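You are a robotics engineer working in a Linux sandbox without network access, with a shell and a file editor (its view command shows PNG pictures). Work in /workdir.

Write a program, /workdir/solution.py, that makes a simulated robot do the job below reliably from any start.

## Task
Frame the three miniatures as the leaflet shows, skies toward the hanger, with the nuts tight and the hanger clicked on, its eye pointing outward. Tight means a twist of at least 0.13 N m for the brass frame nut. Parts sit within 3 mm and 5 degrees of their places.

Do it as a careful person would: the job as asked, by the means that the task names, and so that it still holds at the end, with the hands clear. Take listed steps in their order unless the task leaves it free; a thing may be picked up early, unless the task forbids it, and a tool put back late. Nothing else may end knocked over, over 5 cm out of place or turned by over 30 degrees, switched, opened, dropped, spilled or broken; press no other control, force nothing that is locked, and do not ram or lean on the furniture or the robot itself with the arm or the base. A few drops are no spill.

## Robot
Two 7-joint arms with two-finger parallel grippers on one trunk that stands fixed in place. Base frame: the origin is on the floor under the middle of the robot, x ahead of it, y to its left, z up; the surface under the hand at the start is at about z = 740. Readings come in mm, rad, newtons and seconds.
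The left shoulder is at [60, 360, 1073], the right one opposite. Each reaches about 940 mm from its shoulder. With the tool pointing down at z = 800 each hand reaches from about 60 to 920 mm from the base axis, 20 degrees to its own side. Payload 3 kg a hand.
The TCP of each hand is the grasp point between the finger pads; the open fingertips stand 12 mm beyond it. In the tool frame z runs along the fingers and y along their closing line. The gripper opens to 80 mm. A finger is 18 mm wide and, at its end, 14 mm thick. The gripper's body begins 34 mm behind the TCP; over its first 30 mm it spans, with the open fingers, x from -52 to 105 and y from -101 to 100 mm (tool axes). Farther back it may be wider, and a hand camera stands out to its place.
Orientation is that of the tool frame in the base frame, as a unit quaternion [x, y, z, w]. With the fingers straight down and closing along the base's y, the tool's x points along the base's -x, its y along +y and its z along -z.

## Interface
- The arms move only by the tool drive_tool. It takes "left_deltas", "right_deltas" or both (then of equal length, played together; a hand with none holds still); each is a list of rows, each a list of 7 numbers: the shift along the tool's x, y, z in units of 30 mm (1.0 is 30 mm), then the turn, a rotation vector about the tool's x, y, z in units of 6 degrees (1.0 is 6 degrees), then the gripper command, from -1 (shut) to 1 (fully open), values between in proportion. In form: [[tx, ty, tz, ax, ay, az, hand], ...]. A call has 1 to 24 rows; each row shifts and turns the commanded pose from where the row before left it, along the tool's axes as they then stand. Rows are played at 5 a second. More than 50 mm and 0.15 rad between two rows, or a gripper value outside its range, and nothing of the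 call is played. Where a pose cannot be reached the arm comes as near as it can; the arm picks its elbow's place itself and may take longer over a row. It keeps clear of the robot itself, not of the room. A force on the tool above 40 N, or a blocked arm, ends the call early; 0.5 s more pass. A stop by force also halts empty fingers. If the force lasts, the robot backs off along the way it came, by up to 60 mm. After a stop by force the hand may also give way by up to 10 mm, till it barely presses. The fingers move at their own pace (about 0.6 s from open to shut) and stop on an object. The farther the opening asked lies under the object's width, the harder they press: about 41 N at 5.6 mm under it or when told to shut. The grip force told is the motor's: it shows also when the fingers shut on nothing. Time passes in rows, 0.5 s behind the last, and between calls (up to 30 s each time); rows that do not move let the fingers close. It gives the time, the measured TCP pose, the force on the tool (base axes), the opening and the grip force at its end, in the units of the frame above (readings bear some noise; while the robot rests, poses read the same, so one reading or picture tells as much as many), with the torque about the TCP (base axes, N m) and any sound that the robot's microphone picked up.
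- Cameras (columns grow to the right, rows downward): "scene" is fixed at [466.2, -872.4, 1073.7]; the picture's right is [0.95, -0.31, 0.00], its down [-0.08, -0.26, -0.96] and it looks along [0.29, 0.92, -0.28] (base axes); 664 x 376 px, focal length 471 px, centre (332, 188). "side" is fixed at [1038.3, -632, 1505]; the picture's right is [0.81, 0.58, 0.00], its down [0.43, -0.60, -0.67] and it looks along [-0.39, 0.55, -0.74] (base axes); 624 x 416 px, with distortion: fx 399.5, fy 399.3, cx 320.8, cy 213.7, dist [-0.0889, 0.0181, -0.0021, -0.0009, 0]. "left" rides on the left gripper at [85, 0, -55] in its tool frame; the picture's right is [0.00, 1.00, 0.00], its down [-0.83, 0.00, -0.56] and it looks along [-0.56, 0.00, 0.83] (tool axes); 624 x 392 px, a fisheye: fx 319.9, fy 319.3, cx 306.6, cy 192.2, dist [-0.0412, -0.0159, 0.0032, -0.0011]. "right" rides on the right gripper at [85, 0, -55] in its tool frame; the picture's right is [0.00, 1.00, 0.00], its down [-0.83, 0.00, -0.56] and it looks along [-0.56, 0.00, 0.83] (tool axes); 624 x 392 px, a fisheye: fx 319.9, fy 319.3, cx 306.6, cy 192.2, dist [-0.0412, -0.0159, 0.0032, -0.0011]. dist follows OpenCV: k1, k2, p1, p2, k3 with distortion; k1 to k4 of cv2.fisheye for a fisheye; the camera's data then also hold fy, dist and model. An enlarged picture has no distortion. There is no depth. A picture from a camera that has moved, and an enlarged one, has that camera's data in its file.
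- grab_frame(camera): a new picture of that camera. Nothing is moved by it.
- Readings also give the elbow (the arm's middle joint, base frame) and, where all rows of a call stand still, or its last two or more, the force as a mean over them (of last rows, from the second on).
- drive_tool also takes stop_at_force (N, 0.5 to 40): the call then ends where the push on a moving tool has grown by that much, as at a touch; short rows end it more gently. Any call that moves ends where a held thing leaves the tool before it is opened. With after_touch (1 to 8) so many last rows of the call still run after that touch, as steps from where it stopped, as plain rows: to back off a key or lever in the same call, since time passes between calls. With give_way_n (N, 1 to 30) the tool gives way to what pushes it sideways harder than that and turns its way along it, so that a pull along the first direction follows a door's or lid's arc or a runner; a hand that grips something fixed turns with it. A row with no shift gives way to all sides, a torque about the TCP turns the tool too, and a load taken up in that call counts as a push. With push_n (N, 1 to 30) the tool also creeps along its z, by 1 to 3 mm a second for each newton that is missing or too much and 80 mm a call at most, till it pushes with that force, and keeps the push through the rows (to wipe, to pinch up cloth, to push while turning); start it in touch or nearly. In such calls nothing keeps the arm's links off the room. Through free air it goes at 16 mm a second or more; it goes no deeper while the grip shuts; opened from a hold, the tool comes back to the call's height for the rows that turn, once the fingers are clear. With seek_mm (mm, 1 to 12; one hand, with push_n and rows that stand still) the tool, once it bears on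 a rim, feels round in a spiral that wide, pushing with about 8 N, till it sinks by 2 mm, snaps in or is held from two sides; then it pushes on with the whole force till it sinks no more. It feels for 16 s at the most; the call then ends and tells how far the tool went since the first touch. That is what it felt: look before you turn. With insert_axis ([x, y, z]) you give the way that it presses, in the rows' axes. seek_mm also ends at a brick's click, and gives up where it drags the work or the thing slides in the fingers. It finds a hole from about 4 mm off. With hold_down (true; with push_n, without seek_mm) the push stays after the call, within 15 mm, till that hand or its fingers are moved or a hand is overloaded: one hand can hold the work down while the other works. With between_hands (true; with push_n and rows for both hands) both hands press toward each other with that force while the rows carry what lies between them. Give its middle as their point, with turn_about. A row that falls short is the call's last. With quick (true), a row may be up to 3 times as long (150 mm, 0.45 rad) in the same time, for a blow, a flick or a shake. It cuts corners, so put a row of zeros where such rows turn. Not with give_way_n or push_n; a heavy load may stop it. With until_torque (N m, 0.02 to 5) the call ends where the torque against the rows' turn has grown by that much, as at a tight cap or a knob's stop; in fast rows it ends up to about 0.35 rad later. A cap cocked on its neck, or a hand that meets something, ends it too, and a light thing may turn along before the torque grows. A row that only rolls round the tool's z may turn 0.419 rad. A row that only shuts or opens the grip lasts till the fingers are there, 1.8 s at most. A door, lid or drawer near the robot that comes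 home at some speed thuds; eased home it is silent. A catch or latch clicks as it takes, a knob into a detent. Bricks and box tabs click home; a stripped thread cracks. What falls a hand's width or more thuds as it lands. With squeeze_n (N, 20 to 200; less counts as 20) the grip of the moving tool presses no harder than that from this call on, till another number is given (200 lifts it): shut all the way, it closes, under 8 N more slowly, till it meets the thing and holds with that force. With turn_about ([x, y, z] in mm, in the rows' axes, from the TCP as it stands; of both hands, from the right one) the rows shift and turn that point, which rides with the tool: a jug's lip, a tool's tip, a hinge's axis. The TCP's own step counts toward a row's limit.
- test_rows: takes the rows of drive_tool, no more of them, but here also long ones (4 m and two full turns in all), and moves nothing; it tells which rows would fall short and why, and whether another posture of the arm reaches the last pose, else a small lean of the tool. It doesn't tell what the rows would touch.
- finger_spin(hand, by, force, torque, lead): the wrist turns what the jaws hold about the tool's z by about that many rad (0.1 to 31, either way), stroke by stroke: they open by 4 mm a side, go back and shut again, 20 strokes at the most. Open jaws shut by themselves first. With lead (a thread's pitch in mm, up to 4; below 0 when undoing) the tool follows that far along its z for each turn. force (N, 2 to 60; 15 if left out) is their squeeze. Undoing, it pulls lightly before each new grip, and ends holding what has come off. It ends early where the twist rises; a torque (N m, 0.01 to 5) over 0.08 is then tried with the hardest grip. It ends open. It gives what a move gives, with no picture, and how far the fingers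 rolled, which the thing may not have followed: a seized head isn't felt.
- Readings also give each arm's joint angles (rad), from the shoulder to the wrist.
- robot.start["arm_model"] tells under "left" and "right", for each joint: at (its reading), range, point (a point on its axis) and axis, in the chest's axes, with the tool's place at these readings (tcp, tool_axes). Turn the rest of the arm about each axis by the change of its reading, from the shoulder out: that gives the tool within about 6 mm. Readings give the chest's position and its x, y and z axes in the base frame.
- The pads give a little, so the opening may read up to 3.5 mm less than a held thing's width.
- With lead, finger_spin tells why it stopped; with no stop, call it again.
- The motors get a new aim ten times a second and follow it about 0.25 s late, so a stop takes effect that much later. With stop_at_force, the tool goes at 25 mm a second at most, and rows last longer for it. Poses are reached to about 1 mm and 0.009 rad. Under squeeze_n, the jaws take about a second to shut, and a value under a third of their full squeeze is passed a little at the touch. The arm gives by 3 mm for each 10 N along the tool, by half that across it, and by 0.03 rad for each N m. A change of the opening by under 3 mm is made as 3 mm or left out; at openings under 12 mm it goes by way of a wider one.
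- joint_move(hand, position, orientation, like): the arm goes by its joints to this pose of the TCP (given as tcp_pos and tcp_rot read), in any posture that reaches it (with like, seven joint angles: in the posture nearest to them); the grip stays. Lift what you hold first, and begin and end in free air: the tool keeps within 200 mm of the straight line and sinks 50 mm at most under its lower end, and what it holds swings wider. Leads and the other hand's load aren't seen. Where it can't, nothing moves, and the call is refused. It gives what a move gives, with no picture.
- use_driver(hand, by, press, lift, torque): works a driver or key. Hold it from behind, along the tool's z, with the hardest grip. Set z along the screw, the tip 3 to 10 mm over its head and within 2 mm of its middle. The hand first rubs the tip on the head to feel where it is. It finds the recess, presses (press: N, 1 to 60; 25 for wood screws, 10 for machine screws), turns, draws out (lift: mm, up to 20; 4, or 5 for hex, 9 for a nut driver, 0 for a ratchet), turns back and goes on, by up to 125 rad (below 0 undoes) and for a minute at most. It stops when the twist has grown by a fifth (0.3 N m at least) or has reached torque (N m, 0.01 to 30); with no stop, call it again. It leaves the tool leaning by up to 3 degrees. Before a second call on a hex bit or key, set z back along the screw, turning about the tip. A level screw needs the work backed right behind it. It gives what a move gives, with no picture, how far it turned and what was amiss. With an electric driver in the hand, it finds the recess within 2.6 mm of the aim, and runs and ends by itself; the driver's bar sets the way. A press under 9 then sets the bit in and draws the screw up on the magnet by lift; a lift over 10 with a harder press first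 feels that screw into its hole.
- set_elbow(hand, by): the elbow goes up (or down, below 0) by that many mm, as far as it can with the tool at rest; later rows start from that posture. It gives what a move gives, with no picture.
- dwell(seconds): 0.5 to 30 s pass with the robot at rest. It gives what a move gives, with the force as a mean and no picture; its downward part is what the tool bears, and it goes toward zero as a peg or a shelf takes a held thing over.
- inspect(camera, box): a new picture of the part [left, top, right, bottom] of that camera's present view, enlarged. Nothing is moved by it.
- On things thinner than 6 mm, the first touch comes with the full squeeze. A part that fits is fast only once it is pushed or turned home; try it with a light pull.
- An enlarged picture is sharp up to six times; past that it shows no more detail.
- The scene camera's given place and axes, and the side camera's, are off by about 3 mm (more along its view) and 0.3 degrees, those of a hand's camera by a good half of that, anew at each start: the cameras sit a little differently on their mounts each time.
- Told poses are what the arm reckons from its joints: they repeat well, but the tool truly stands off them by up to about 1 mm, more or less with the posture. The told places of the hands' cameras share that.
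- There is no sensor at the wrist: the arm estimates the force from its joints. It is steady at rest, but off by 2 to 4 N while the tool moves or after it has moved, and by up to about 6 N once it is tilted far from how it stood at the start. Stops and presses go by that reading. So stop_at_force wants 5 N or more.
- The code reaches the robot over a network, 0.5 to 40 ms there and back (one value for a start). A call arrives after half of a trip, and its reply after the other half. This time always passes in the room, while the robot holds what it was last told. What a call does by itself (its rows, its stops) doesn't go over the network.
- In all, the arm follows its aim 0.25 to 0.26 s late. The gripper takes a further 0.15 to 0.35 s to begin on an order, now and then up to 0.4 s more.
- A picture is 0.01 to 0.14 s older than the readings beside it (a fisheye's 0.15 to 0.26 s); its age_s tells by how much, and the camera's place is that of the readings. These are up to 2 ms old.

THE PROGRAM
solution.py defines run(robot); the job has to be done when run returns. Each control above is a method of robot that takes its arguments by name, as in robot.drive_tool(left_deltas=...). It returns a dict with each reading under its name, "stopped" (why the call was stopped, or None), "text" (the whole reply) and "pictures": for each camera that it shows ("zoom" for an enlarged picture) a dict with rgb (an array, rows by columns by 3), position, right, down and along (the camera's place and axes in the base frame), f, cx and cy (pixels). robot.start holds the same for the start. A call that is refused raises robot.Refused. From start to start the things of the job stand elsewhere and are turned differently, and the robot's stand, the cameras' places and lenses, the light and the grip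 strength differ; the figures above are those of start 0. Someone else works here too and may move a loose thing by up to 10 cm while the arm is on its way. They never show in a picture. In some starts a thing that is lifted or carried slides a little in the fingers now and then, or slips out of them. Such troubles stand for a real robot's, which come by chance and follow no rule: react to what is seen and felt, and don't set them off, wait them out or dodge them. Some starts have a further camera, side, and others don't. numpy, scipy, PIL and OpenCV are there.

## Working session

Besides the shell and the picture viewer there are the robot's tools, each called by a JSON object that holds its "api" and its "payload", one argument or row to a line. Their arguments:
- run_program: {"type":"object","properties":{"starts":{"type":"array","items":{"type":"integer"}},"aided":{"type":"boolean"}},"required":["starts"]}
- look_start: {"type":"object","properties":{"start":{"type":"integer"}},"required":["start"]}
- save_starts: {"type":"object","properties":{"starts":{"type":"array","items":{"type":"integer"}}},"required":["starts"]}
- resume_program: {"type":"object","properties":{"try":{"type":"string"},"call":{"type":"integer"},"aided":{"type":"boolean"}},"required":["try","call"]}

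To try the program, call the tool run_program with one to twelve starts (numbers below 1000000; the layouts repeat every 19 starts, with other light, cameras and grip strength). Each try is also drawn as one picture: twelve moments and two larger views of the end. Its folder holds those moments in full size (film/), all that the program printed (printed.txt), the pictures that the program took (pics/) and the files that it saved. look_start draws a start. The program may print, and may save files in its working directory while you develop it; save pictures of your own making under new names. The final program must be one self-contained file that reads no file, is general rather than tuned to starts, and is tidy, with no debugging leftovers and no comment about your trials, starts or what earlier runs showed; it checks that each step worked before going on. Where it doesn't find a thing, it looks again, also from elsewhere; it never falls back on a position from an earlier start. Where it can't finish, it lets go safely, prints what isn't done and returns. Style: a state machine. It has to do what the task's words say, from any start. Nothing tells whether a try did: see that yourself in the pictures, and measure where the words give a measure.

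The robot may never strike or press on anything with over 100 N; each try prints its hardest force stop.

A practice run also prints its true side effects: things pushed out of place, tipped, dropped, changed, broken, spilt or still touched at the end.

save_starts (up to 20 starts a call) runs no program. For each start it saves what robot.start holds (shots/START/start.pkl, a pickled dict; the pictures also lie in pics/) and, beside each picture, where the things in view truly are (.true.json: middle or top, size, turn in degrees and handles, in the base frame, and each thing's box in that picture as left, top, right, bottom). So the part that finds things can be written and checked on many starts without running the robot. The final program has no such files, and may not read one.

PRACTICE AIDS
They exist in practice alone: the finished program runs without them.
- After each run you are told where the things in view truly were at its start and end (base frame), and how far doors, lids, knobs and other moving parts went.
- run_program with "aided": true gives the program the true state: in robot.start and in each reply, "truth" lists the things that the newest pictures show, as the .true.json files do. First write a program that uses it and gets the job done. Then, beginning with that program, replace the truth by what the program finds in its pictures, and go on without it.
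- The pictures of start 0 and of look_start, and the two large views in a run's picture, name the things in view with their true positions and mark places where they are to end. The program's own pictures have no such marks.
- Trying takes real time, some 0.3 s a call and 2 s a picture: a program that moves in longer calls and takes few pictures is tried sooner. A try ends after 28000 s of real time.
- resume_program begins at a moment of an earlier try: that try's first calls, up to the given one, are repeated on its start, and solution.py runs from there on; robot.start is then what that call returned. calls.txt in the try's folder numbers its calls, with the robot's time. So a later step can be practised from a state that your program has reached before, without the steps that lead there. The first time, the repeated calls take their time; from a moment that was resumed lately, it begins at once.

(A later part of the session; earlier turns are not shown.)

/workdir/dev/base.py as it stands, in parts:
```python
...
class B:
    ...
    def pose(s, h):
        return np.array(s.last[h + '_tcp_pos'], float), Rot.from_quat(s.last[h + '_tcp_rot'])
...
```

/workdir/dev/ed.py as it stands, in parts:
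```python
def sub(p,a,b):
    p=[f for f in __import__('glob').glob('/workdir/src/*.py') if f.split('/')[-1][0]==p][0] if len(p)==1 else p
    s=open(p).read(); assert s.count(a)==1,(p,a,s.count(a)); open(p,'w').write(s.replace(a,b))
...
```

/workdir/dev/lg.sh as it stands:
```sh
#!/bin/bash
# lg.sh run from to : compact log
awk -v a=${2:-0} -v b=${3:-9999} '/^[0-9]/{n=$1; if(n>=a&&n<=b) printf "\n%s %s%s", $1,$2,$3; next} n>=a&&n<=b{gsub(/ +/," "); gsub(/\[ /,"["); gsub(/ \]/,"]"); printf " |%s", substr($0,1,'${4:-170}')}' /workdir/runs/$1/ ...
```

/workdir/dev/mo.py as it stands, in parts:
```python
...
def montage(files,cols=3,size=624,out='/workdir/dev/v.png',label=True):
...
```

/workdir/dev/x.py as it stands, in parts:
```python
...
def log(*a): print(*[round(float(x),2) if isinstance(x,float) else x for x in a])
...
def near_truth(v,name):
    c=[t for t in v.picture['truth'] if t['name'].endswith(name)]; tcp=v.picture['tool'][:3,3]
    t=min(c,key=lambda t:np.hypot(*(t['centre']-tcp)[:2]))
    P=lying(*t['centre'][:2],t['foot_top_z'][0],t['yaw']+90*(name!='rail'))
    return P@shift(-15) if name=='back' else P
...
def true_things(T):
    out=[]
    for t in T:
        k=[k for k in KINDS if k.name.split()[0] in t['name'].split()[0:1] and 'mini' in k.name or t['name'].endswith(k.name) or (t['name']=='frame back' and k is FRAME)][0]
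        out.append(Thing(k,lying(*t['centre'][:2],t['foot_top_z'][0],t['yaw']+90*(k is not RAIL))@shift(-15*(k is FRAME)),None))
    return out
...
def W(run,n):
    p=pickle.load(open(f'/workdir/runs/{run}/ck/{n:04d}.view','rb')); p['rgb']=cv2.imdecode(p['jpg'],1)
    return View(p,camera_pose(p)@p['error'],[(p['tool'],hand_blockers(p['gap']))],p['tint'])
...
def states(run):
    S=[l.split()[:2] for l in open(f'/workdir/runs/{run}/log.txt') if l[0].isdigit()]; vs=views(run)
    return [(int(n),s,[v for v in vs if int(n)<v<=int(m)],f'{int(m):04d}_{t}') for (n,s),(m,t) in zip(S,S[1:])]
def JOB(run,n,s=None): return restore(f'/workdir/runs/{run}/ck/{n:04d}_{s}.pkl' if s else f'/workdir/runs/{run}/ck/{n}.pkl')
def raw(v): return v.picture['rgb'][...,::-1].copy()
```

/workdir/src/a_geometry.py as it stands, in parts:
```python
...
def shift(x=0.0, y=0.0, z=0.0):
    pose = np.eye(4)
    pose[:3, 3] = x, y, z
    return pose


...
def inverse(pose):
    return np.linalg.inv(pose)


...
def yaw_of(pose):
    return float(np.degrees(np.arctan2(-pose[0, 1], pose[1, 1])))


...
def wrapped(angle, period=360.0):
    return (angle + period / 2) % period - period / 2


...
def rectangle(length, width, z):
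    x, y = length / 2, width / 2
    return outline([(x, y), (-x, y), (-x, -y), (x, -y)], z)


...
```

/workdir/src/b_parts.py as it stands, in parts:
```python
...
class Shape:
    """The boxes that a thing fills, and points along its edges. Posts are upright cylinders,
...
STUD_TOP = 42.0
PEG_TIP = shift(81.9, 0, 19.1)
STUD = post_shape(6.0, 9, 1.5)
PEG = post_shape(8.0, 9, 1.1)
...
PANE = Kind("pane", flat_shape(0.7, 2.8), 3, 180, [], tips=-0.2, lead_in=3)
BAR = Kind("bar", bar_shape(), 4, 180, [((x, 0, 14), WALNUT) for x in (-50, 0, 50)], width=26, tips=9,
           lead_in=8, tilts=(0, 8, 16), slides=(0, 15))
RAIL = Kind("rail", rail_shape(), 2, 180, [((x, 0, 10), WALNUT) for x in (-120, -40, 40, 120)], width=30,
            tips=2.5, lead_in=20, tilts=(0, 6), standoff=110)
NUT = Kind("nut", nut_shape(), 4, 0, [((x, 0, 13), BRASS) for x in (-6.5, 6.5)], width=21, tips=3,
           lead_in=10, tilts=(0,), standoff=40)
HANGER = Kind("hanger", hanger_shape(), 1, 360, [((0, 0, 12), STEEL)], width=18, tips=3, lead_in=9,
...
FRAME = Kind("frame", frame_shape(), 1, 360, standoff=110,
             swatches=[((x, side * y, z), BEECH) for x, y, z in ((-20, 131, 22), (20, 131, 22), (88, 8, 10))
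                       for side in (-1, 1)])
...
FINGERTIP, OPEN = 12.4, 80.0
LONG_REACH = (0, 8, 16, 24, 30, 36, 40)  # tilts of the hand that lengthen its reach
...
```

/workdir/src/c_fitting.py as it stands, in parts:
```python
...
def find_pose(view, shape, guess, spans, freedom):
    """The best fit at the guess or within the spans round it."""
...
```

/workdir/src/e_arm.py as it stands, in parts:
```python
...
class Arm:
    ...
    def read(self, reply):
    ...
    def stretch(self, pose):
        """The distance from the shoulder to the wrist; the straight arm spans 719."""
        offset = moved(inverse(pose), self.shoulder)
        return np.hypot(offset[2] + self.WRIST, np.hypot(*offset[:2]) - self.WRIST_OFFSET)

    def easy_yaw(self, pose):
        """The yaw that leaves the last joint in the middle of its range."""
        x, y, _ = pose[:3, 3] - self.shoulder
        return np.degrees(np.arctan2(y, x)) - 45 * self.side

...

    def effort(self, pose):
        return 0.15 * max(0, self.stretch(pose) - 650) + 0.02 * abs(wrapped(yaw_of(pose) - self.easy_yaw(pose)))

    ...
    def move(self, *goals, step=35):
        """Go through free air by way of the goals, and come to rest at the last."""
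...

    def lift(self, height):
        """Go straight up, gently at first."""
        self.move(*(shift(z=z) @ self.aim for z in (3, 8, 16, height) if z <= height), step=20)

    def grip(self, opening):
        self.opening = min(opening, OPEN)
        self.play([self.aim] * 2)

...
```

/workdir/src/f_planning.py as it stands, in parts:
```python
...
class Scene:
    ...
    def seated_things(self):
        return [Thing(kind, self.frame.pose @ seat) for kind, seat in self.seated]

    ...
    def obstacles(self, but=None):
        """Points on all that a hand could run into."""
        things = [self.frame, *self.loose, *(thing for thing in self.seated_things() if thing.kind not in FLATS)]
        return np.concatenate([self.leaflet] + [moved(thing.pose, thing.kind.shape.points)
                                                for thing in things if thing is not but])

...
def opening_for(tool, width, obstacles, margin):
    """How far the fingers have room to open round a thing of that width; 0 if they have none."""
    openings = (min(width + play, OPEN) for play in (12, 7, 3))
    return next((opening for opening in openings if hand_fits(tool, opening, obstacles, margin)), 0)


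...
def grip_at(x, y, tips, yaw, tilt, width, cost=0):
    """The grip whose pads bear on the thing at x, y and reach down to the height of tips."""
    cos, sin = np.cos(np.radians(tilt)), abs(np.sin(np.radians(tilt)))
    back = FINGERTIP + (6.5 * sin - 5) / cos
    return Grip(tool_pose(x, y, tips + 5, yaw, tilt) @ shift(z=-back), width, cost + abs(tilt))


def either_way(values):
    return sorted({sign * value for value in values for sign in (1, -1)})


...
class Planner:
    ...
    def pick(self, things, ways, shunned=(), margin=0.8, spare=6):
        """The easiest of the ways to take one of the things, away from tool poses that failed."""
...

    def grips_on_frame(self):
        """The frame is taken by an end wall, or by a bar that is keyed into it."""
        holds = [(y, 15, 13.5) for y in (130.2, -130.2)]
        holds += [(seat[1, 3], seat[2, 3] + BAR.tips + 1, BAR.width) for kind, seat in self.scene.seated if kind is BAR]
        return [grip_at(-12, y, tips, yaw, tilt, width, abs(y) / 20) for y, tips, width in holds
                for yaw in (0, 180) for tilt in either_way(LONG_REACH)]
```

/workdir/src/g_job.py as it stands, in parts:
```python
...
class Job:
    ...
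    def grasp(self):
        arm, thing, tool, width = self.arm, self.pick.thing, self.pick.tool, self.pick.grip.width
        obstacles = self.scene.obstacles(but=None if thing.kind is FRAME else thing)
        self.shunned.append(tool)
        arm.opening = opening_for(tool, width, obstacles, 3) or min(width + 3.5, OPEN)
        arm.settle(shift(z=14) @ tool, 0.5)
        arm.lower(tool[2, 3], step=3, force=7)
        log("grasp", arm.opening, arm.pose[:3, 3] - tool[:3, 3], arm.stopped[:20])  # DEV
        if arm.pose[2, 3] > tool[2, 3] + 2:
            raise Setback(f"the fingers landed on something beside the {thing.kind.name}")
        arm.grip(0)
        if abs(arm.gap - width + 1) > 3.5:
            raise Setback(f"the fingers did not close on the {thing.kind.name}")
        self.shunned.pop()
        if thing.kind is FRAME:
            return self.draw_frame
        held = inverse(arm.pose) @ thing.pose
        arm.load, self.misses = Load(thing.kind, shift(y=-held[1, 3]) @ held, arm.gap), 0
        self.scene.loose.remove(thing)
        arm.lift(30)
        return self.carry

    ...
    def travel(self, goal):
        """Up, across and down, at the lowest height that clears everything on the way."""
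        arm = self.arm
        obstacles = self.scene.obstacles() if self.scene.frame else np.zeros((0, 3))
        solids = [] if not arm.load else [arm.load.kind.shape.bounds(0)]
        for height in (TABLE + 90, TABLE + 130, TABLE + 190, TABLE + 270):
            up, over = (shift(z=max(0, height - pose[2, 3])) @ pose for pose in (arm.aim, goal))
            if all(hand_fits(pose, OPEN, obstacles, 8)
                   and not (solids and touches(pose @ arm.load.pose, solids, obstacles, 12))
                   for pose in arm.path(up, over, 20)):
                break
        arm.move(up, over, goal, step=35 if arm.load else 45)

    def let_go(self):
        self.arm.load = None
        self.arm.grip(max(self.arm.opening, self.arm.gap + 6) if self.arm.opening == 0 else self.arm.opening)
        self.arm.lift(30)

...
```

```bash
cd /workdir; R=$(ls runs | grep ^010); dev/lg.sh $R 400 600 150 | tail -75
```

```text
400 plan[12] | pick right bar [848.78 -205.48 760.66] 23.08 8.0 698.82 0.8
400 look[12] | examine bar 0.88 [1.36 0.64 1.3] [848.84 -206.15 739.78] 0.94
403 grasp[12] | settle 1 [0.33 -0.09 0.1] -0.03 | grasp 38 [-0.07 -0.29 0.] 
408 set_down[12] | set_down [600. -166. 740.] -0.69
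415 plan[12] | pick left bar [600.36 -166.5 761.4] -156.96 0.0 674.76 0.8
415 look[12] | examine bar 0.78 [1.18 0.52 -0.32] [599.48 -167.44 739.68] 2.13
418 grasp[12] | settle 1 [-0.33 0.2 -0.47] -0.13 | grasp 38 [-0.63 0.2 -0.47] 
424 align[12] | held 0.85 [-0.59 0.46 1.1] [0.46 -0.04 -0.02] | frame 0.97 [0.01 -0.11 -0.06] [776.15 122.63 742.93] [0.23 0.54] -168.63 [0.06 0.06 0.11 0.05 0.08 0.03]
427 insert[12] | settle 2 [0.09 -0.07 0.39] -0.12 | insert bar [1.09 -0.17 -0.31] 1.24 688.58 
435 check[12] | frame 0.93 [0.14 0.14 -0.22] [776.04 122.47 742.71] [0.22 0.61] -168.64 [0.06 0.05 0.11 0.06 0.08 0.03] | check bar 0.89 [-0.78 0.28 -0.22] [0.14 -0.2 -0.13] 0.69
437 plan[13] | pick left rail [639.16 142.06 755.12] -91.5 0.0 542.36 0.8
437 look[13] | examine rail 0.96 [1.49 1.47 1.01] [637.74 143.59 741.23] 1.51
439 grasp[13] | settle 1 [0.35 0.05 0.68] -0.03 | grasp 42 [0.15 -0.55 0.08] 
444 align[13] | held 0.89 [0.86 -0.41 0.05] [0.01 0.08 -0.01] | frame 0.98 [0.2 0.11 0.58] [775.86 122.33 743.29] [0.24 0.32] -168.63 [0.05 0.1 0.11 0.11 0.14 0.05]
446 insert[13] | settle 3 [-0.15 0.09 -0.53] 0.09 | insert rail [0.85 -0.01 0.67] 0.25 628.31 stopped in row 3 (le
455 check[13] | frame 0.92 [-0.21 0.28 0.43] [776.12 122.09 743.72] [0.08 0.12] -168.52 [0.13 0.19 0.27 0.17 0.22 0.09] | check rail 0.93 [1.17 -0.05 -1.07] [0.03 0.15 -0.04] 0.5
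457 plan[14] | pick left frame [780.23 161.76 780.29] 11.48 0.14 664.17 0.8
457 look[14] | frame 0.89 [0.19 0.21 -0.04] [775.97 121.85 743.68] [0.18 0.1] -168.55 [0.08 0.13 0.17 0.1 0.22 0.05]
459 grasp[14] | settle 2 [-0. -0.07 0.22] 0.02 | grasp 38 [0.3 0.43 0.12] 
464 draw_frame[14] | frame 0.88 [-2.3 -0.66 -0.35] [706.6 122.26 743.33] [0.24 0.15] -165.8 [0.08 0.11 0.16 0.09 0.2 0.05]
469 plan[14] | pick left rail [562.74 15.9 754.35] -88.61 0.0 533.18 0.8
469 look[14] | examine rail 0.95 [-0.91 -0.71 1.41] [563.48 15. 740.86] 0.26
471 grasp[14] | settle 1 [0.03 0.06 -0.29] -0.09 | grasp 42 [0.03 0.46 -0.29] 
477 align[14] | held 0.97 [1.13 -0.48 0.38] [-0.01 0.22 -0.03] | frame 0.93 [0.1 -0.4 -0.04] [706.4 122.62 743.29] [-0.15 -0.01] -165.76 [0.12 0.17 0.22 0.25 0.19 0.12]
479 insert[14] | settle 4 [-0.28 0.17 -0.21] -0.05 | insert rail [0.52 -0.13 4.09] 0.58 648.8 stopped in row 23 (l
486 align[14] | held 0.97 [0.25 0.38 -0.03] [-0.03 -0.1 -0.09] | frame 0.92 [-0.08 0.11 -0.04] [706.5 122.53 743.25] [-0.12 0.24] -165.62 [0.13 0.16 0.22 0.24 0.19 0.11]
488 insert[14] | settle 2 [0.07 0.19 0.57] -0.03 | insert rail [0.77 -0.11 4.07] 0.69 648.29 stopped in row 20 (l
493 align[14] | held 0.97 [-0.11 -0.31 -0.02] [-0.01 -0. 0.05] | frame 0.96 [-0.01 0.16 -0.13] [706.55 122.38 743.12] [-0.17 0.29] -165.59 [0.13 0.16 0.22 0.24 0.19 0.11]
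495 insert[14] | settle 7 [-0.05 0.25 0.04] -0.27 | insert rail [-0.33 0.73 4.04] 0.74 648.03 stopped in row 20 (l
505 align[14] | held 0.97 [0.16 -0. 0.02] [-0.02 0.01 -0.03] | frame 0.95 [0.17 -0.17 0.2] [706.34 122.5 743.32] [-0.2 0.36] -165.55 [0.13 0.16 0.22 0.24 0.19 0.12]
507 insert[14] | settle 2 [0.11 0.13 -0.29] -0.08 | insert rail [0.48 -0.64 3.6] 0.8 647.74 stopped in row 23 (l
512 align[14] | held 0.98 [-0.03 0.25 -0.16] [-0.04 0.01 -0.08] | frame 0.95 [-0.03 -0.05 -0.02] [706.36 122.55 743.3] [-0.14 0.38] -165.6 [0.12 0.15 0.22 0.24 0.19 0.11]
514 insert[14] | settle 3 [-0.15 -0.15 -0.66] -0.11 | insert rail [1.53 0.32 3.75] 0.77 647.88 stopped in row 21 (l
520 align[14] | held 0.99 [0.01 0.07 0.23] [-0.01 -0.06 0.06] | frame 0.94 [0.04 -0.14 -0.03] [706.29 122.67 743.27] [-0.17 0.4] -165.59 [0.12 0.15 0.22 0.23 0.18 0.11]
522 insert[14] | settle 1 [-0.09 0.06 -0.61] -0.06 | insert rail [-0.26 0.59 3.99] 0.76 647.78 stopped in row 20 (l
526 set_down[14] | set_down [572. -54. 740.] 1.3
533 plan[14] | pick left rail [572.93 -53.76 754.9] -75.97 0.0 581.85 0.8
533 look[14] | examine rail 0.96 [-0.2 0.24 0.78] [572.74 -54.01 740.78] 0.46
535 grasp[14] | settle 1 [0.42 -0.15 0.17] -0.15 | grasp 42 [-0.38 0.65 -0.53] 
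540 align[14] | held 0.97 [1.76 -0.09 0.41] [-0.01 0.33 -0.07] | frame 0.94 [0.06 0.14 0.2] [706.27 122.53 743.46] [-0.17 0.45] -165.57 [0.12 0.16 0.21 0.24 0.18 0.12]
542 insert[14] | settle 3 [-0.09 0.05 0.28] 0.04 | insert rail [0.41 -0.25 2.88] 0.78 648.43 stopped in row 21 (l
548 align[14] | held 0.98 [-0.26 -0.25 -0.17] [-0.03 0.04 -0.12] | frame 0.93 [-0.11 -0.04 -0.13] [706.36 122.59 743.33] [-0.28 0.58] -165.5 [0.12 0.16 0.22 0.24 0.19 0.11]
550 insert[14] | settle 2 [0.19 -0.17 0.03] -0.16 | insert rail [0.99 0.13 -0.47] 0.94 648.07 stopped in row 23 (l
556 check[14] | frame 0.96 [1.48 0.77 -0.95] [707.47 121.43 742.39] [0.58 0.26] -165.58 [0.24 0.08 0.46 0.39 0.2 0.04] | check rail 0.97 [0.03 -0. -0.08] [-0.02 -0.03 -0.] 0.45
558 plan[15] | pick left nut [572.25 183.86 755.4] -60.0 0.0 467.06 0.8
558 look[15] | examine nut 0.83 [0.33 -0.64 0.52] [572.58 183.22 740.52] 0.52
560 grasp[15] | SETBACK the left arm fell short of its goal (stopped in row 2 (left hand): the force on the tool passed its limit at 40 N (the readings are from afte
563 survey[15] | SETBACK the right arm fell short of its goal (out of reach)
575 recover[15] | SETBACK the right arm fell short of its goal (out of reach)
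577 recover[15] | SETBACK the right arm fell short of its goal (out of reach)
579 recover[15] | SETBACK the right arm fell short of its goal (out of reach)
581 recover[15] | SETBACK the right arm fell short of its goal (out of reach)
583 recover[15] | SETBACK the right arm fell short of its goal (out of reach)
585 recover[15] | SETBACK the right arm fell short of its goal (out of reach)
587 recover[15] | SETBACK the right arm fell short of its goal (out of reach)
589 recover[15] | SETBACK the right arm fell short of its goal (out of reach)
```

```bash
cd /workdir; grep -E '^(55[6-9]|56[0-5]) ' runs/010_start21/log_calls.txt | cut -c1-420; grep -E '^ *(55[89]|56[0-3])' runs/010_start21/calls.txt | cut -c1-400; ls runs/010_start21/ck | tail -42 | tr '\n' ' '
```

```text
556 drive_tool left [755.8, 134.3, 809.1] [-0.2, -0.2, -1.3] [0.13, -0.03, 0.04] 35.3 
557 drive_tool left [755.6, 135.6, 905.9] [-2.6, 0.0, -1.4] [0.08, -0.35, 0.14] 79.8 
559 drive_tool left [572.3, 184.7, 793.2] [0.8, -0.9, -0.5] [0.18, -0.01, 0.16] 79.8 
561 drive_tool left [574.0, 184.6, 785.1] [0.3, -0.6, -0.7] [0.1, -0.14, 0.07] 47.9 stops so far: 1, the hardest at 40 N | stopped in row 2 (left hand): the force on the tool passed its limit at 40 N (the readings are from after the stop); the commanded pose is now the measured one
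562 drive_tool left [574.0, 184.7, 785.1] [0.1, -0.3, -0.4] [0.04, -0.15, 0.14] 27.6 stops so far: 1, the hardest at 40 N
563 drive_tool left [574.2, 184.9, 814.5] [0.3, 0.3, -0.7] [-0.08, -0.09, 0.18] 27.6 stops so far: 1, the hardest at 40 N
564 drive_tool left [481.0, 291.2, 1029.9] [-1.0, -1.4, -2.4] [0.22, -0.29, -0.02] 27.6 stops so far: 1, the hardest at 40 N
558 1061.5 s grab_frame
559 1065.3 s drive_tool
560 1065.3 s inspect
561 1067.0 s drive_tool
562 1068.3 s drive_tool
563 1070.0 s drive_tool
0507_insert.pkl 0512_align.pkl 0514.view 0514_insert.pkl 0520_align.pkl 0522.view 0522_insert.pkl 0526_set_down.pkl 0533_look.pkl 0533_plan.pkl 0535.view 0535_grasp.pkl 0540_align.pkl 0540_carry.pkl 0542.view 0542_insert.pkl 0548_align.pkl 0550.view 0550_insert.pkl 0554_release.pkl 0556_check.pkl 0558.view 0558_look.pkl 0558_plan.pkl 0560.view 0560_grasp.pkl 0561_recover.pkl 0563_survey.pkl 0565.view 0567.view 0569.view 0571.view 0574.view 0575_recover.pkl 0577_recover.pkl 0579_recover.pkl 0581_recover.pkl 0583_recover.pkl 0585_recover.pkl 0587_recover.pkl 0589_recover.pkl 0591_finish.pkl 
```

```bash
cd /workdir; export OMP_NUM_THREADS=1; cat > /tmp/a.py <<'E'
exec(open('dev/x.py').read())
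r='010_start21'
J=JOB(r,'0560_grasp'); a=J.arm
print(a.pose, a.aim, J.pick.tool, a.gap, a.roll, yaw_of(a.pose), a.easy_yaw(a.pose))
ob=J.scene.obstacles(but=J.pick.thing)
print(opening_for(J.pick.tool,21,ob,3))
for t in J.scene.loose: print(t.kind.name,t.pose[:3,3])
montage([raw(W(r,558)),raw(W(r,560))],2) if True else 0
E
python3 /tmp/a.py; cat dev/mo.py
```

```text
[[ -0.5    0.87   0.01 572.3 ]
 [  0.87   0.5   -0.   184.7 ]
 [ -0.01   0.01  -1.   793.2 ]
 [  0.     0.     0.     1.  ]] [[ -0.5    0.87   0.   572.25]
 [  0.87   0.5   -0.   183.86]
 [ -0.     0.    -1.   795.4 ]
 [  0.     0.     0.     1.  ]] [[ -0.5    0.87   0.   572.35]
 [  0.87   0.5   -0.   183.57]
 [ -0.     0.    -1.   756.26]
 [  0.     0.     0.     1.  ]] 79.8 -9.201807419375875 -60.15707742086993 -63.90789947174946
28
nut [627.28 -34.41 740.94]
nut [ 909.93 -135.66  740.98]
nut [ 745.86 -197.13  740.97]
hanger [ 675.69 -119.26  741.92]
nut [572.35 183.57 740.86]
import sys,cv2,numpy as np
def montage(files,cols=3,size=624,out='/workdir/dev/v.png',label=True):
    ims=[]
    for f in files:
        im=cv2.imread(f) if isinstance(f,str) else f
        s=size/im.shape[1]; im=cv2.resize(im,None,fx=s,fy=s,interpolation=cv2.INTER_AREA)
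        if label and isinstance(f,str): cv2.putText(im,f.split('/')[-1][:-4],(5,16),0,0.5,(0,255,255),1)
        ims.append(im)
    rows=[]
    for i in range(0,len(ims),cols):
        r=ims[i:i+cols]; H=max(a.shape[0] for a in r)
        R=np.zeros((H,size*cols,3),np.uint8)
        for j,a in enumerate(r): R[:a.shape[0],j*size:j*size+a.shape[1]]=a[:,:size]
        rows.append(R)
    cv2.imwrite(out,np.vstack(rows))
if __name__=='__main__':
    montage(sys.argv[3:],int(sys.argv[1]),int(sys.argv[2]))
```

View /workdir/dev/v.png

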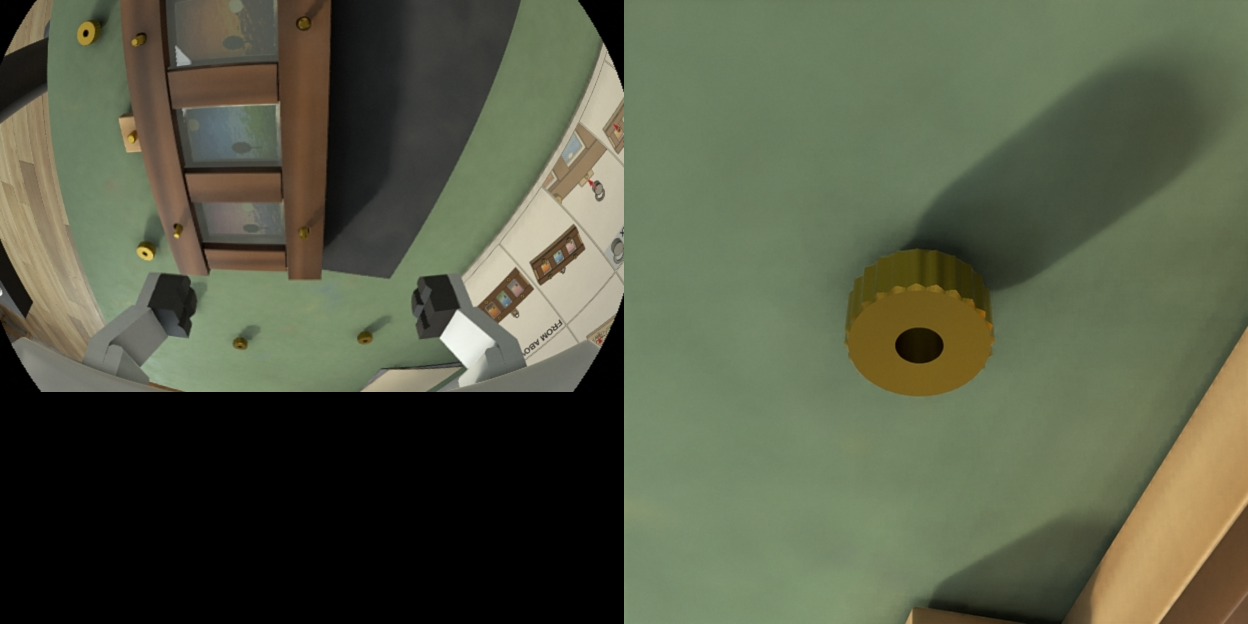

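```bash
cd /workdir; cat runs/010_start21/printed.txt | head -20; ls runs/010_start21/film runs/010_start21/pics | tail -30 | tr '\n' ' '
```

```text
Setback: the left arm fell short of its goal (stopped in row 2 (left hand): the force on the tool passed its limit at 40 N (the readings are from after the stop); the commanded pose is now the measured one).
Setback: the right arm fell short of its goal (out of reach).
Setback: the right arm fell short of its goal (out of reach).
Setback: the right arm fell short of its goal (out of reach).
Setback: the right arm fell short of its goal (out of reach).
Setback: the right arm fell short of its goal (out of reach).
Setback: the right arm fell short of its goal (out of reach).
Setback: the right arm fell short of its goal (out of reach).
Setback: the right arm fell short of its goal (out of reach).
Setback: the right arm fell short of its goal (out of reach).
Could not park: the right arm fell short of its goal (out of reach).
Not done: nut, nut, nut, nut, hanger
538_left.json 538_left.png 546_left.json 546_left.png 558_left.json 558_left.png 565_left.json 565_left.png 574_left.json 574_left.png 587_zoom.json 587_zoom.png 594_left.json 594_left.png 603_left.json 603_left.png 611_left.json 611_left.png 613_zoom.json 613_zoom.png 618_left.json 618_left.png 620_left.json 620_left.png 622_left.json 622_left.png 624_left.json 624_left.png 627_right.json 627_right.png 
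```

```bash
cd /workdir; export OMP_NUM_THREADS=1; cat > /tmp/a.py <<'E'
exec(open('dev/x.py').read())
import json
for n in range(19):
    T={}
    for f in glob.glob(f'shots/{n}/pics/*.true.json')+glob.glob(f'shots/{n}/*.true.json'):
        d=json.load(open(f))
        for t in (d if isinstance(d,list) else d['things']): T[(t['name'],tuple(np.round(t['centre'][:2])))]=t
    th=true_things([t for t in T.values() if any(k in t['name'] for k in('back','rail','bar','nut','hanger','mini','pane','spacer'))])
    F=[t for t in th if t.kind is FRAME][0]
    print(n,'frame',F.pose[:2,3].round(),round(yaw_of(F.pose)),'rails',[(*t.pose[:2,3].round().astype(int).tolist(),round(wrapped(yaw_of(t.pose),180))) for t in th if t.kind is RAIL])
r='010_start21'
J=JOB(r,'0479_insert'); v=W(r,469)
v.blockers+=[(t.pose,t.kind.shape.solids) for t in J.scene.seated_things() if t.kind is RAIL]
for n in (457,469):
  v=W(r,n); J=JOB(r,f'{n:04d}_plan');v.blockers+=[(t.pose,t.kind.shape.solids) for t in J.scene.seated_things() if t.kind is RAIL]
  for t in J.scene.seated_things():
    if t.kind is BAR:
        f=find_pose(v,BAR.shape,t.pose,(2,2,0,0,0,4),(1,1,.3,0,0,3)); m=inverse(t.pose)@f.pose; print(n,f.support,m[:3,3],yaw_of(m))
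montage([raw(W(r,469)),raw(W(r,471)),raw(W(r,535)),raw(W(r,439))],2)
E
python3 /tmp/a.py
```

```text
0 frame [775.   0.] 0 rails [(562, 10, 89), (643, 20, 85)]
1 frame [631. 178.] -163 rails [(367, 65, -79), (451, 140, -90)]
2 frame [850. 122.] -171 rails [(562, 15, -89), (636, 144, 88)]
3 frame [725. 150.] 0 rails [(537, 136, -89), (590, 145, -90)]
4 frame [575. 200.] 0 rails [(346, 224, -90), (430, 215, -90)]
5 frame [675. 100.] 0 rails [(487, 82, -87), (540, 95, -90)]
6 frame [725. 150.] 0 rails [(505, 115, -86), (572, 157, 87)]
7 frame [775.  50.] 0 rails [(586, 32, 87), (647, 59, -89)]
8 frame [657. 203.] 1 rails [(448, 218, -87), (522, 187, 87)]
9 frame [774.  82.] -6 rails [(511, 37, -87), (580, 71, -84)]
10 frame [769.  71.] -168 rails [(528, 55, -90), (593, 54, 89)]
11 frame [725. 100.] 0 rails [(523, 94, 87), (583, 100, 88)]
12 frame [725. 150.] 0 rails [(530, 152, -90), (590, 145, -90)]
13 frame [625. 200.] 0 rails [(413, 190, -86), (491, 220, 87)]
14 frame [725. 150.] 0 rails [(538, 114, 89), (593, 134, -88)]
15 frame [675.   0.] 0 rails [(467, -1, -84), (560, 41, -87)]
16 frame [593.  89.] 6 rails [(391, 119, 88), (448, 96, -90)]
17 frame [736.  25.] -1 rails [(454, 0, 89), (514, 14, -90)]
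18 frame [725.  50.] 0 rails [(537, -153, -88), (593, 64, -89)]
457 0.0 [0. 0. 0.] 8.434292756425675e-16
457 0.9945945945945946 [ 0.58  0.26 -0.41] -0.13870212395254822
457 0.7295918367346939 [0.65 0.21 0.  ] 0.3700651249689049
457 0.9646464646464646 [-0.83  0.21 -0.49] -0.34718899947625526
469 0.8532608695652174 [ 0.02 -0.2  -0.03] -0.006331560998455721
469 0.7783783783783784 [-0.58 -0.51 -0.29] -0.10191148501322207
469 0.8287671232876712 [ 1.16 -0.03  0.26] -2.2815648758258353
469 0.8417852214010515 [-0.64  0.03 -0.29] -0.2569712125519635
```

View /workdir/dev/v.png

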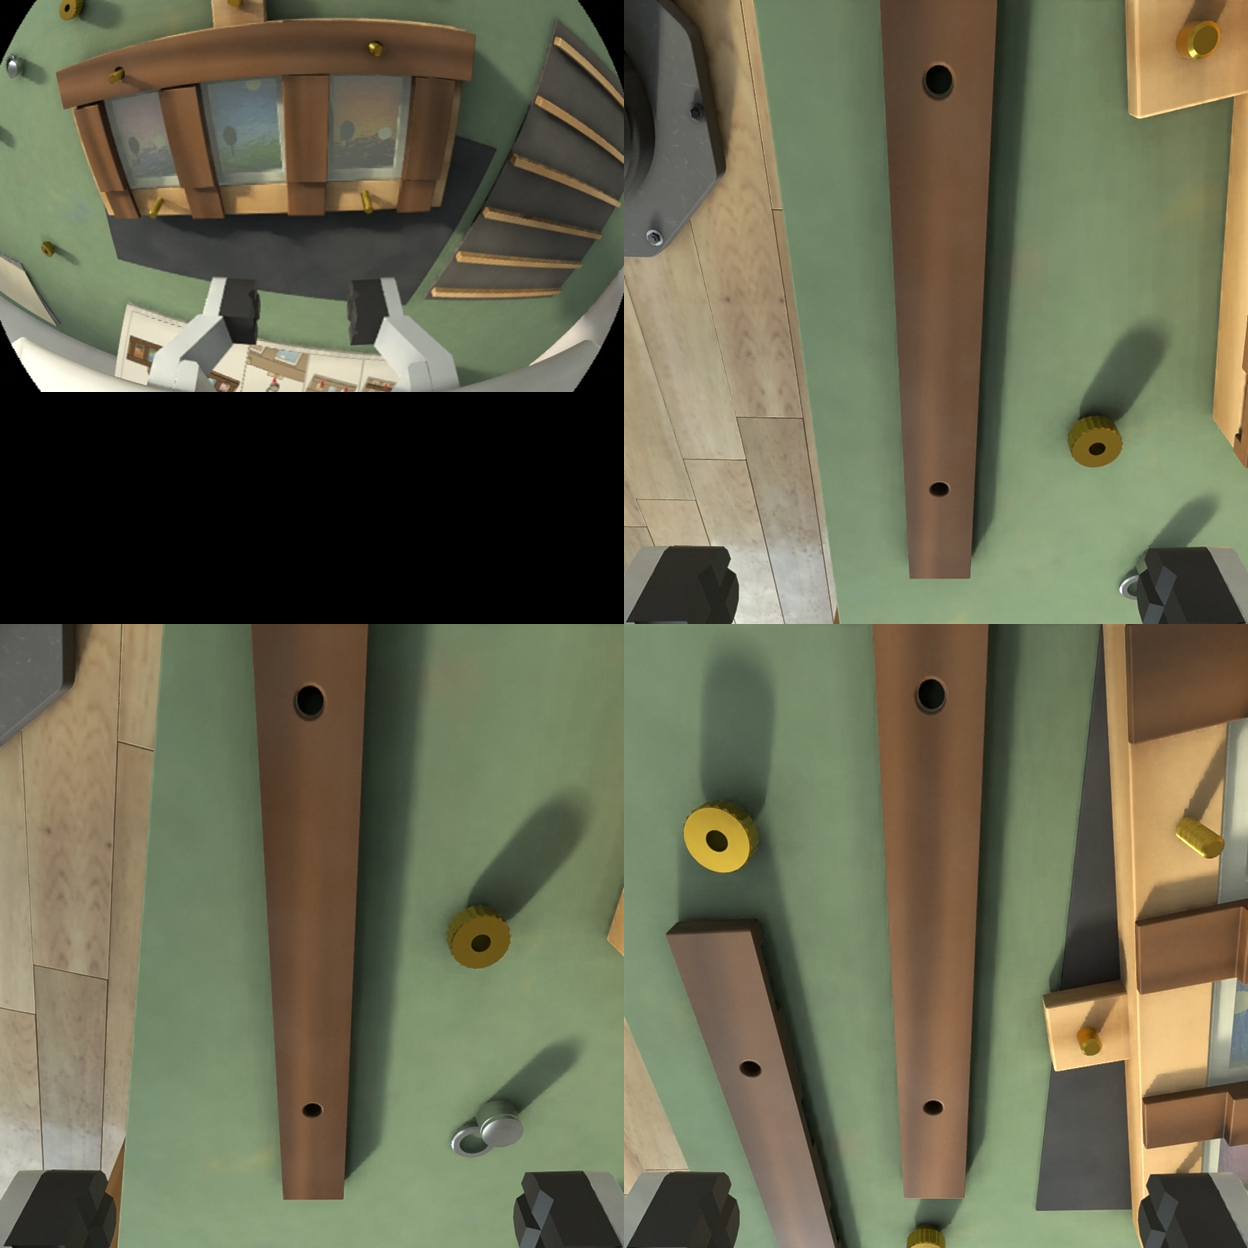

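```bash
cd /workdir; dev/lg.sh 010_start21 0 400 75 | grep -E 'look|align|insert|check' | sed -e 's/| frame \([0-9.]*\) \[[^]]*\]/| F \1/' | cut -c1-190
```

```text
22 look[0] | F 0.91 [851.26 122.77 743.27] [0.11 0.41] -170.44 [
33 look[0] | examine nut 0.86 [0.05 -0.82 1.93] [705.81 77.43 742.86] 0.38
45 look[0] | F 0.85 [829.32 121.7 742.55] [0.08 0.44] -169.35 [0.
55 look[0] | examine pink miniature 0.99 [0.19 1.17 -2.44] [715.67 460.76 753.03] 0.36
61 align[0] | held 0.95 [0.35 0.23 -0.4] [-0.09 -0.36 0.06] | F 0.86 [776.02 121.59 741.16] [0.4 0.99] -168.4 [0.
64 insert[0] | settle 3 [0.06 -0.1 -0.57] -0.3 | insert pink miniature [0.36 -0.7 1.33] 9.51 687.76 stopped in row 4 (le
72 check[0] | F 0.78 [776.17 121.89 743.57] [-0.13 0.2] -168.52 [ | check pink miniature 0.98 [0.19 0.77 -0.63] [0.25 -0.23 -0.03] 0.34
74 look[1] | examine blue miniature 0.97 [-0.44 1.48 -0.72] [715.73 372.99 753.05] 0.29
83 align[1] | held 0.96 [0.12 0.52 -0.34] [-0.1 -0.23 0.] | F 0.74 [776.51 121.83 743.2] [-0.07 0.01] -168.55 [
86 insert[1] | settle 3 [-0.26 -0.24 0.22] 0.11 | insert blue miniature [0.44 -0.34 -0.28] 0.36 674.04 stopped in row 16 (l
93 check[1] | F 0.78 [776.35 121.47 743.19] [-0.07 0.12] -168.53 [ | check blue miniature 0.93 [-0.06 0.19 -0.54] [0.22 0.27 -0.02] 0.55
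95 look[2] | examine orange miniature 0.95 [0.91 1.92 -2.6] [715.6 548.91 753.32] 0.22
105 align[2] | held 0.94 [-0.15 0.5 -0.14] [-0.23 -0.06 -0.15] | F 0.77 [776.36 121.88 742.93] [0.29 0.48] -168.51 
108 insert[2] | settle 4 [-0.24 -0.2 -0.3] 0.28 | insert orange miniature [-0.14 -0.1 0.9] 0.69 637.54 stopped in row 16 (l
116 check[2] | F 0.85 [776.61 121.5 743.17] [0.16 0.02] -168.41 [0. | check orange miniature 0.85 [-0.85 -0.6 -0.5] [-0.36 0.05 0.47] 0.35
118 look[3] | examine spacer 0.9 [-0.7 0.99 -0.6] [602.11 374.24 752.63] 0.36
126 align[3] | held 0.73 [0.24 0.32 0.07] [-0.02 -0.35 0.05] | F 0.92 [776.49 121.87 743.27] [0.23 0.42] -168.61 [0
128 insert[3] | settle 2 [0.16 -0.19 0.39] 0.0 | insert spacer [0.36 -0.19 5.69] 0.43 639.63 stopped in row 7 (le
133 align[3] | held 0.74 [-0.04 -0.18 -0.27] [-0.04 -0.05 0.07] | F 0.93 [776.62 121.91 742.97] [0.23 0.44] -168.56 [
135 insert[3] | settle 1 [0.09 0.01 -0.37] 0.03 | insert spacer [0.49 -0.19 -0.17] 0.42 639.78 
142 check[3] | F 0.93 [776.74 121.72 743.23] [0.25 0.46] -168.56 [0 | check spacer 0.78 [-0.21 0.26 0.06] [0.03 0. -0.1] 0.25
144 look[4] | examine spacer 0.91 [-0.52 1.44 0.41] [603.9 460.65 752.77] 0.35
150 align[4] | held 0.7 [-0.21 0.22 -0.22] [-0.02 -0.51 0.02] | F 0.93 [776.61 122.04 742.54] [0.13 0.56] -168.51 [
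152 insert[4] | settle 7 [0.2 0.12 0.08] 0.0 | insert spacer [0.5 -0.18 0.48] 0.3 674.07 stopped in row 2 (le
165 check[4] | F 0.92 [776.88 121.61 742.71] [0.25 0.56] -168.55 [0 | check spacer 0.76 [-0.67 0.11 0.14] [-0.02 -0.58 -0.16] 0.17
167 look[5] | examine spacer 0.91 [-0.33 1.81 -0.01] [603.3 534.59 753.03] 0.38
174 align[5] | held 0.71 [-0.2 0.09 -0.52] [0.02 -0.24 -0.16] | F 0.94 [776.61 122.49 743.49] [0.28 0.44] -168.04 [0
176 insert[5] | settle 3 [0.02 -0.03 -0.28] -0.05 | insert spacer [0.32 -0.53 5.32] 8.0 691.65 stopped in row 8 (le
182 align[5] | held 0.72 [-0.19 0.31 -0.13] [-0.01 -0.04 -0.02] | F 0.93 [776.53 121.91 742.49] [0.28 0.46] -168.56 [0
184 insert[5] | settle 1 [0.13 0.15 -0.52] -0.13 | insert spacer [-0.37 0.45 -0.32] 7.98 691.68 
191 check[5] | F 0.93 [776.9 121.49 742.49] [0.28 0.44] -168.59 [0 | check spacer 0.76 [0.52 -0.21 0.05] [-0.07 -0.22 -0.06] 0.65
193 look[6] | examine pane 0.98 [0.75 -0.98 0.68] [826.82 362.09 752.81] 0.45
200 align[6] | held 0.93 [0.15 -0.32 -0.51] [-0.1 0.47 0.22] | F 0.94 [776.73 121.87 743.62] [0.19 0.56] -168.55 [0.
202 insert[6] | settle 8 [-0.11 -0.15 -0.24] 0.15 | insert pane [0.69 -0.35 0.96] 0.42 638.83 stopped in row 7 (le
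214 check[6] | F 0.93 [776.91 121.67 743.1] [0.23 0.53] -168.56 [0 | check pane 0.93 [-1.55 0.25 -1.98] [-0.06 -0.57 -0.11] 0.17
216 look[7] | examine pane 0.95 [0.86 0.49 -1.31] [826.96 480.42 751.54] 1.35
222 align[7] | held 0.94 [0.96 0.16 -2.51] [0.18 0.84 0.24] | F 0.94 [776.88 121.99 743.77] [0.21 0.66] -168.58 [
224 insert[7] | settle 6 [-0.16 0.23 -0.25] -0.01 | insert pane [0.14 0.53 -2.55] 1.0 668.41 
235 check[7] | F 0.95 [776.78 121.62 742.48] [0.2 0.67] -168.55 [0. | check pane 0.95 [1.01 -0.63 1.32] [0.28 0.9 -0.18] 0.55
237 look[8] | examine pane 1.0 [0.67 1.49 -1.52] [824.5 560.88 752.92] 0.3
244 align[8] | held 0.89 [0.07 0.07 -0.21] [-0.25 -0.44 -0.13] | F 0.96 [776.72 121.82 742.75] [0.31 0.55] -168.56 [0
246 insert[8] | settle 3 [-0.2 -0.06 -0.18] 0.16 | insert pane [-0.1 -0.46 -0.48] 7.8 691.75 
255 check[8] | F 0.98 [776.9 121.59 742.67] [0.25 0.51] -168.59 [0 | check pane 0.96 [-3.04 -0.4 -2.46] [-0.15 -0.61 -0.02] 0.2
257 look[9] | examine bar 0.79 [0.61 0.27 -1.34] [777.12 -60.33 738.32] 0.59
265 align[9] | held 0.87 [-0.31 -0.01 1.92] [0.07 -0.26 0.01] | F 0.95 [775.92 121.01 741.69] [0.05 0.46] -168.72 [0
267 insert[9] | settle 7 [-0.3 -0.23 -0.27] 0.17 | insert bar [0.5 -0.13 5.13] 16.07 694.5 stopped in row 9 (ri
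277 align[9] | held 0.86 [0.23 0.13 0.] [0.03 0.08 0.03] | F 0.94 [776.07 121.27 741.82] [-0.07 0.43] -168.65 
279 insert[9] | settle 0 [0.02 0.12 -0.05] 0.13 | insert bar [0.22 -0.18 2.25] 16.12 694.4 stopped in row 13 (r
282 align[9] | held 0.85 [-0.01 -0.11 -0.21] [0.11 -0.01 0.01] | F 0.98 [775.84 121.24 741.72] [-0.09 0.4] -168.62 [0
284 insert[9] | settle 3 [-0.06 -0.06 -0.43] -0.02 | insert bar [0.38 0.11 5.37] 16.08 694.47 stopped in row 8 (ri
290 align[9] | held 0.86 [-0.11 0.01 -0.2] [-0.03 0.06 -0.] | F 0.93 [775.88 121.08 741.41] [-0.06 0.46] -168.63 [0
292 insert[9] | settle 1 [0.07 -0.17 0.13] -0.12 | insert bar [0.72 0.07 1.92] 16.2 694.15 stopped in row 11 (r
296 align[9] | held 0.87 [-0.01 -0.12 0.09] [0.04 -0. 0.11] | F 0.94 [775.74 121.46 741.7] [-0.11 0.41] -168.59 [0.
298 insert[9] | settle 2 [0.2 -0.03 0.31] -0.07 | insert bar [0.26 0.96 1.81] 16.14 694.49 stopped in row 13 (r
303 align[9] | held 0.83 [0.12 0.38 0.18] [0.06 0. -0.04] | F 0.96 [775.85 121.4 741.84] [-0.09 0.45] -168.65 [0.
305 insert[9] | settle 2 [0. -0.21 -0.29] -0.04 | insert bar [0.34 -0.39 2.01] 16.19 694.16 stopped in row 13 (r
318 look[9] | examine bar 0.88 [-2.4 -1.15 -0.54] [668.16 -68.97 739.46] 1.99
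329 align[9] | held 0.89 [0.86 -0.48 1.66] [-0.24 0.45 -0.04] | F 0.94 [776.52 121.78 743.] [0.21 0.67] -168.69 [0.
332 insert[9] | settle 6 [-0.02 0.07 -0.31] -0.13 | insert bar [0.08 0.17 1.49] 0.4 623.66 stopped in row 3 (le
343 check[9] | F 0.94 [776.13 123.03 742.85] [0.19 0.69] -168.62 [ | check bar 0.95 [-1.24 -0.22 -2.09] [-0.24 0.76 0.05] 0.67
345 look[10] | examine bar 0.88 [0.09 0.55 0.3] [798.62 -129.23 738.84] 0.74
356 align[10] | held 0.84 [-0.09 0.03 0.91] [0.02 -0.27 -0.04] | F 0.96 [775.35 122.1 741.65] [-0.09 0.41] -168.67 [0.
358 insert[10] | settle 1 [-0.03 0.13 0.22] 0.02 | insert bar [0.17 -0.17 1.62] 15.9 694.04 stopped in row 13 (r
363 check[10] | F 0.94 [775.48 122.25 741.57] [-0.01 0.39] -168.64 | check bar 0.87 [-0.25 0.08 -0.5] [0.56 -0.27 0.15] 0.65
365 look[11] | examine bar 0.9 [0.28 0.49 2.92] [687.61 -335.26 739.44] 0.5
378 look[11] | examine bar 0.91 [-0.9 0.56 0.32] [601.02 -166.93 740.32] 0.7
387 align[11] | held 0.94 [-0.04 -0.46 -1.06] [0.11 0.88 -0.02] | F 0.96 [776.29 122.53 742.98] [0.16 0.61] -168.56 [
389 insert[11] | settle 4 [0.24 0.21 -0.06] -0.03 | insert bar [0.44 0.11 -0.46] 0.41 655.25 stopped in row 2 (le
398 check[11] | F 0.95 [776.18 122.53 742.99] [0.15 0.55] -168.57 [0 | check bar 0.8 [0.3 -0.09 -0.2] [-0.67 0.21 -0.01] 0.71
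400 look[12] | examine bar 0.88 [1.36 0.64 1.3] [848.84 -206.15 739.78] 0.94
```

```bash
cd /workdir; export OMP_NUM_THREADS=1; cat dev/ed.py; cat > /tmp/e.py <<'E'
exec(open('dev/ed.py').read())
sub('e','''    def effort(self, pose):''','''    def within_reach(self, pose):
        """The pose, drawn toward the shoulder if the arm is too short for it."""
        way = (self.shoulder - pose[:3, 3])[:2]
        return shift(*way / np.hypot(*way) * 1.2 * max(0, self.stretch(pose) - 708)) @ pose

    def effort(self, pose):''')
sub('e','''        self.move(*(shift(z=z) @ self.aim for z in (3, 8, 16, height) if z <= height), step=20)''',
'''        self.move(*(shift(z=z) @ self.aim for z in (3, 8, 18)), self.within_reach(shift(z=30) @ self.aim), step=20)''')
sub('e','def lift(self, height):','def lift(self):')
import re
s=open('src/g_job.py').read().replace('lift(30)','lift()'); open('src/g_job.py','w').write(s)
sub('b','lead_in=10, tilts=(0,), standoff=40)','lead_in=10, tilts=(0,))')
sub('b','''              tilts=(0,), standoff=40)''','''              tilts=(0,))''')
sub('b','PEG_TIP = shift(81.9, 0, 19.1)\n','')
sub('g','''            up, over = (shift(z=max(0, height - pose[2, 3])) @ pose for pose in (arm.aim, goal))''',
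'''            up, over = (arm.within_reach(shift(z=max(0, height - pose[2, 3])) @ pose) for pose in (arm.aim, goal))''')
sub('g','arm.move(up, over, goal, step','arm.move(up, over, arm.within_reach(goal), step')
sub('g','''        arm.opening = opening_for(tool, width, obstacles, 3) or min(width + 3.5, OPEN)
''','''        arm.grip(opening_for(tool, width, obstacles, 3) or width + 3.5)
''')
sub('g','''        self.arm.grip(max(self.arm.opening, self.arm.gap + 6) if self.arm.opening == 0 else self.arm.opening)
''','''        if self.arm.opening == 0:
            self.arm.grip(self.arm.gap + 6)
''')
s=open('src/f_planning.py').read(); i=s.index('    def grips_on_frame')
open('src/f_planning.py','w').write(s[:i]+'''    def grips_on_frame(self):
        """The frame is taken by an end wall, or by a rail that sits on its studs."""
        holds = [(-12, y, 15, 0, 13.5) for y in (130.2, -130.2)]
        holds += [(seat[0, 3], 0, seat[2, 3] + 3, 90, RAIL.width) for kind, seat in self.scene.seated if kind is RAIL]
        return [grip_at(x, y, tips, yaw + flip, tilt, width, abs(y) / 10) for x, y, tips, yaw, width in holds
                for flip in (0, 180) for tilt in either_way(LONG_REACH)]
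''')
E
python3 /tmp/e.py; cat > /tmp/a.py <<'E'
exec(open('dev/x.py').read())
r='010_start21'
glass=Shape([],rectangle(79.85,55.9,2.8)+rectangle(79.85,55.9,0.7))
glass2=Shape([],rectangle(79.85,55.9,2.9)+rectangle(79.85,55.9,0.1))
ims=[]
for n,s,vs,nx in states(r):
    if 190<n<257 and s in('look','align','check'):
        v=W(r,vs[-1]); J=JOB(r,n,s); 
        T=near_truth(v,'pane')
        if s=='check': v.blockers+=[(t.pose,t.kind.shape.solids) for t in [JOB(r,nx).scene.frame]]
        out=[]
        for sh in (PANE.shape,glass,glass2):
            f=find_pose(v,sh,T@shift(z=.8),(2,2,3,0,0,0),(2,2,2,1,1,1)); out+=[f.support,(f.pose-T)[:3,3]]
        log(n,s,*out)
        if 215<n<240:
            ims.append(raw(v))
montage(ims,3,620)
E
python3 /tmp/a.py
```

```text
def sub(p,a,b):
    p=[f for f in __import__('glob').glob('/workdir/src/*.py') if f.split('/')[-1][0]==p][0] if len(p)==1 else p
    s=open(p).read(); assert s.count(a)==1,(p,a,s.count(a)); open(p,'w').write(s.replace(a,b))
def between(p,a,b,new):
    p=[f for f in __import__('glob').glob('/workdir/src/*.py') if f.split('/')[-1][0]==p][0] if len(p)==1 else p
    s=open(p).read(); i=s.index(a); j=s.index(b,i+1) if b else len(s); open(p,'w').write(s[:i]+new+s[j:])
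191 check 0.0 [0.  0.  0.8] 0.0 [0.  0.  0.8] 0.0 [0.  0.  0.8]
193 look 0.97 [0.82 1.09 0.82] 0.7 [0.48 0.77 1.36] 0.76 [0.91 1.03 0.51]
200 align 0.92 [ 2.01  0.3  -1.61] 0.73 [0.32 0.92 1.24] 0.92 [1.78 0.68 0.28]
214 check 0.94 [ 1.93  1.   -1.31] 0.7 [ 0.54  0.71 -0.04] 0.62 [0.91 0.82 1.3 ]
216 look 0.98 [1.   0.75 1.12] 0.71 [1.01 0.74 1.13] 0.83 [1.08 0.69 0.91]
222 align 0.93 [ 1.84  1.26 -0.51] 0.69 [-1.41  1.7   2.2 ] 0.86 [1.23 1.8  0.35]
235 check 0.96 [ 2.   -0.44 -2.18] 0.87 [ 1.88 -0.46 -1.23] 0.68 [-0.2  -0.01  2.77]
237 look 1.0 [0.5  0.88 0.92] 0.67 [0.5  0.88 0.94] 0.78 [0.8  0.85 0.66]
244 align 0.87 [0.99 1.18 2.09] 0.68 [0.27 0.35 2.79] 0.76 [0.2  0.37 3.01]
255 check 1.0 [-0.06  0.37 -1.65] 0.76 [ 3.23  1.   -0.53] 0.68 [2.08 0.71 0.24]
```

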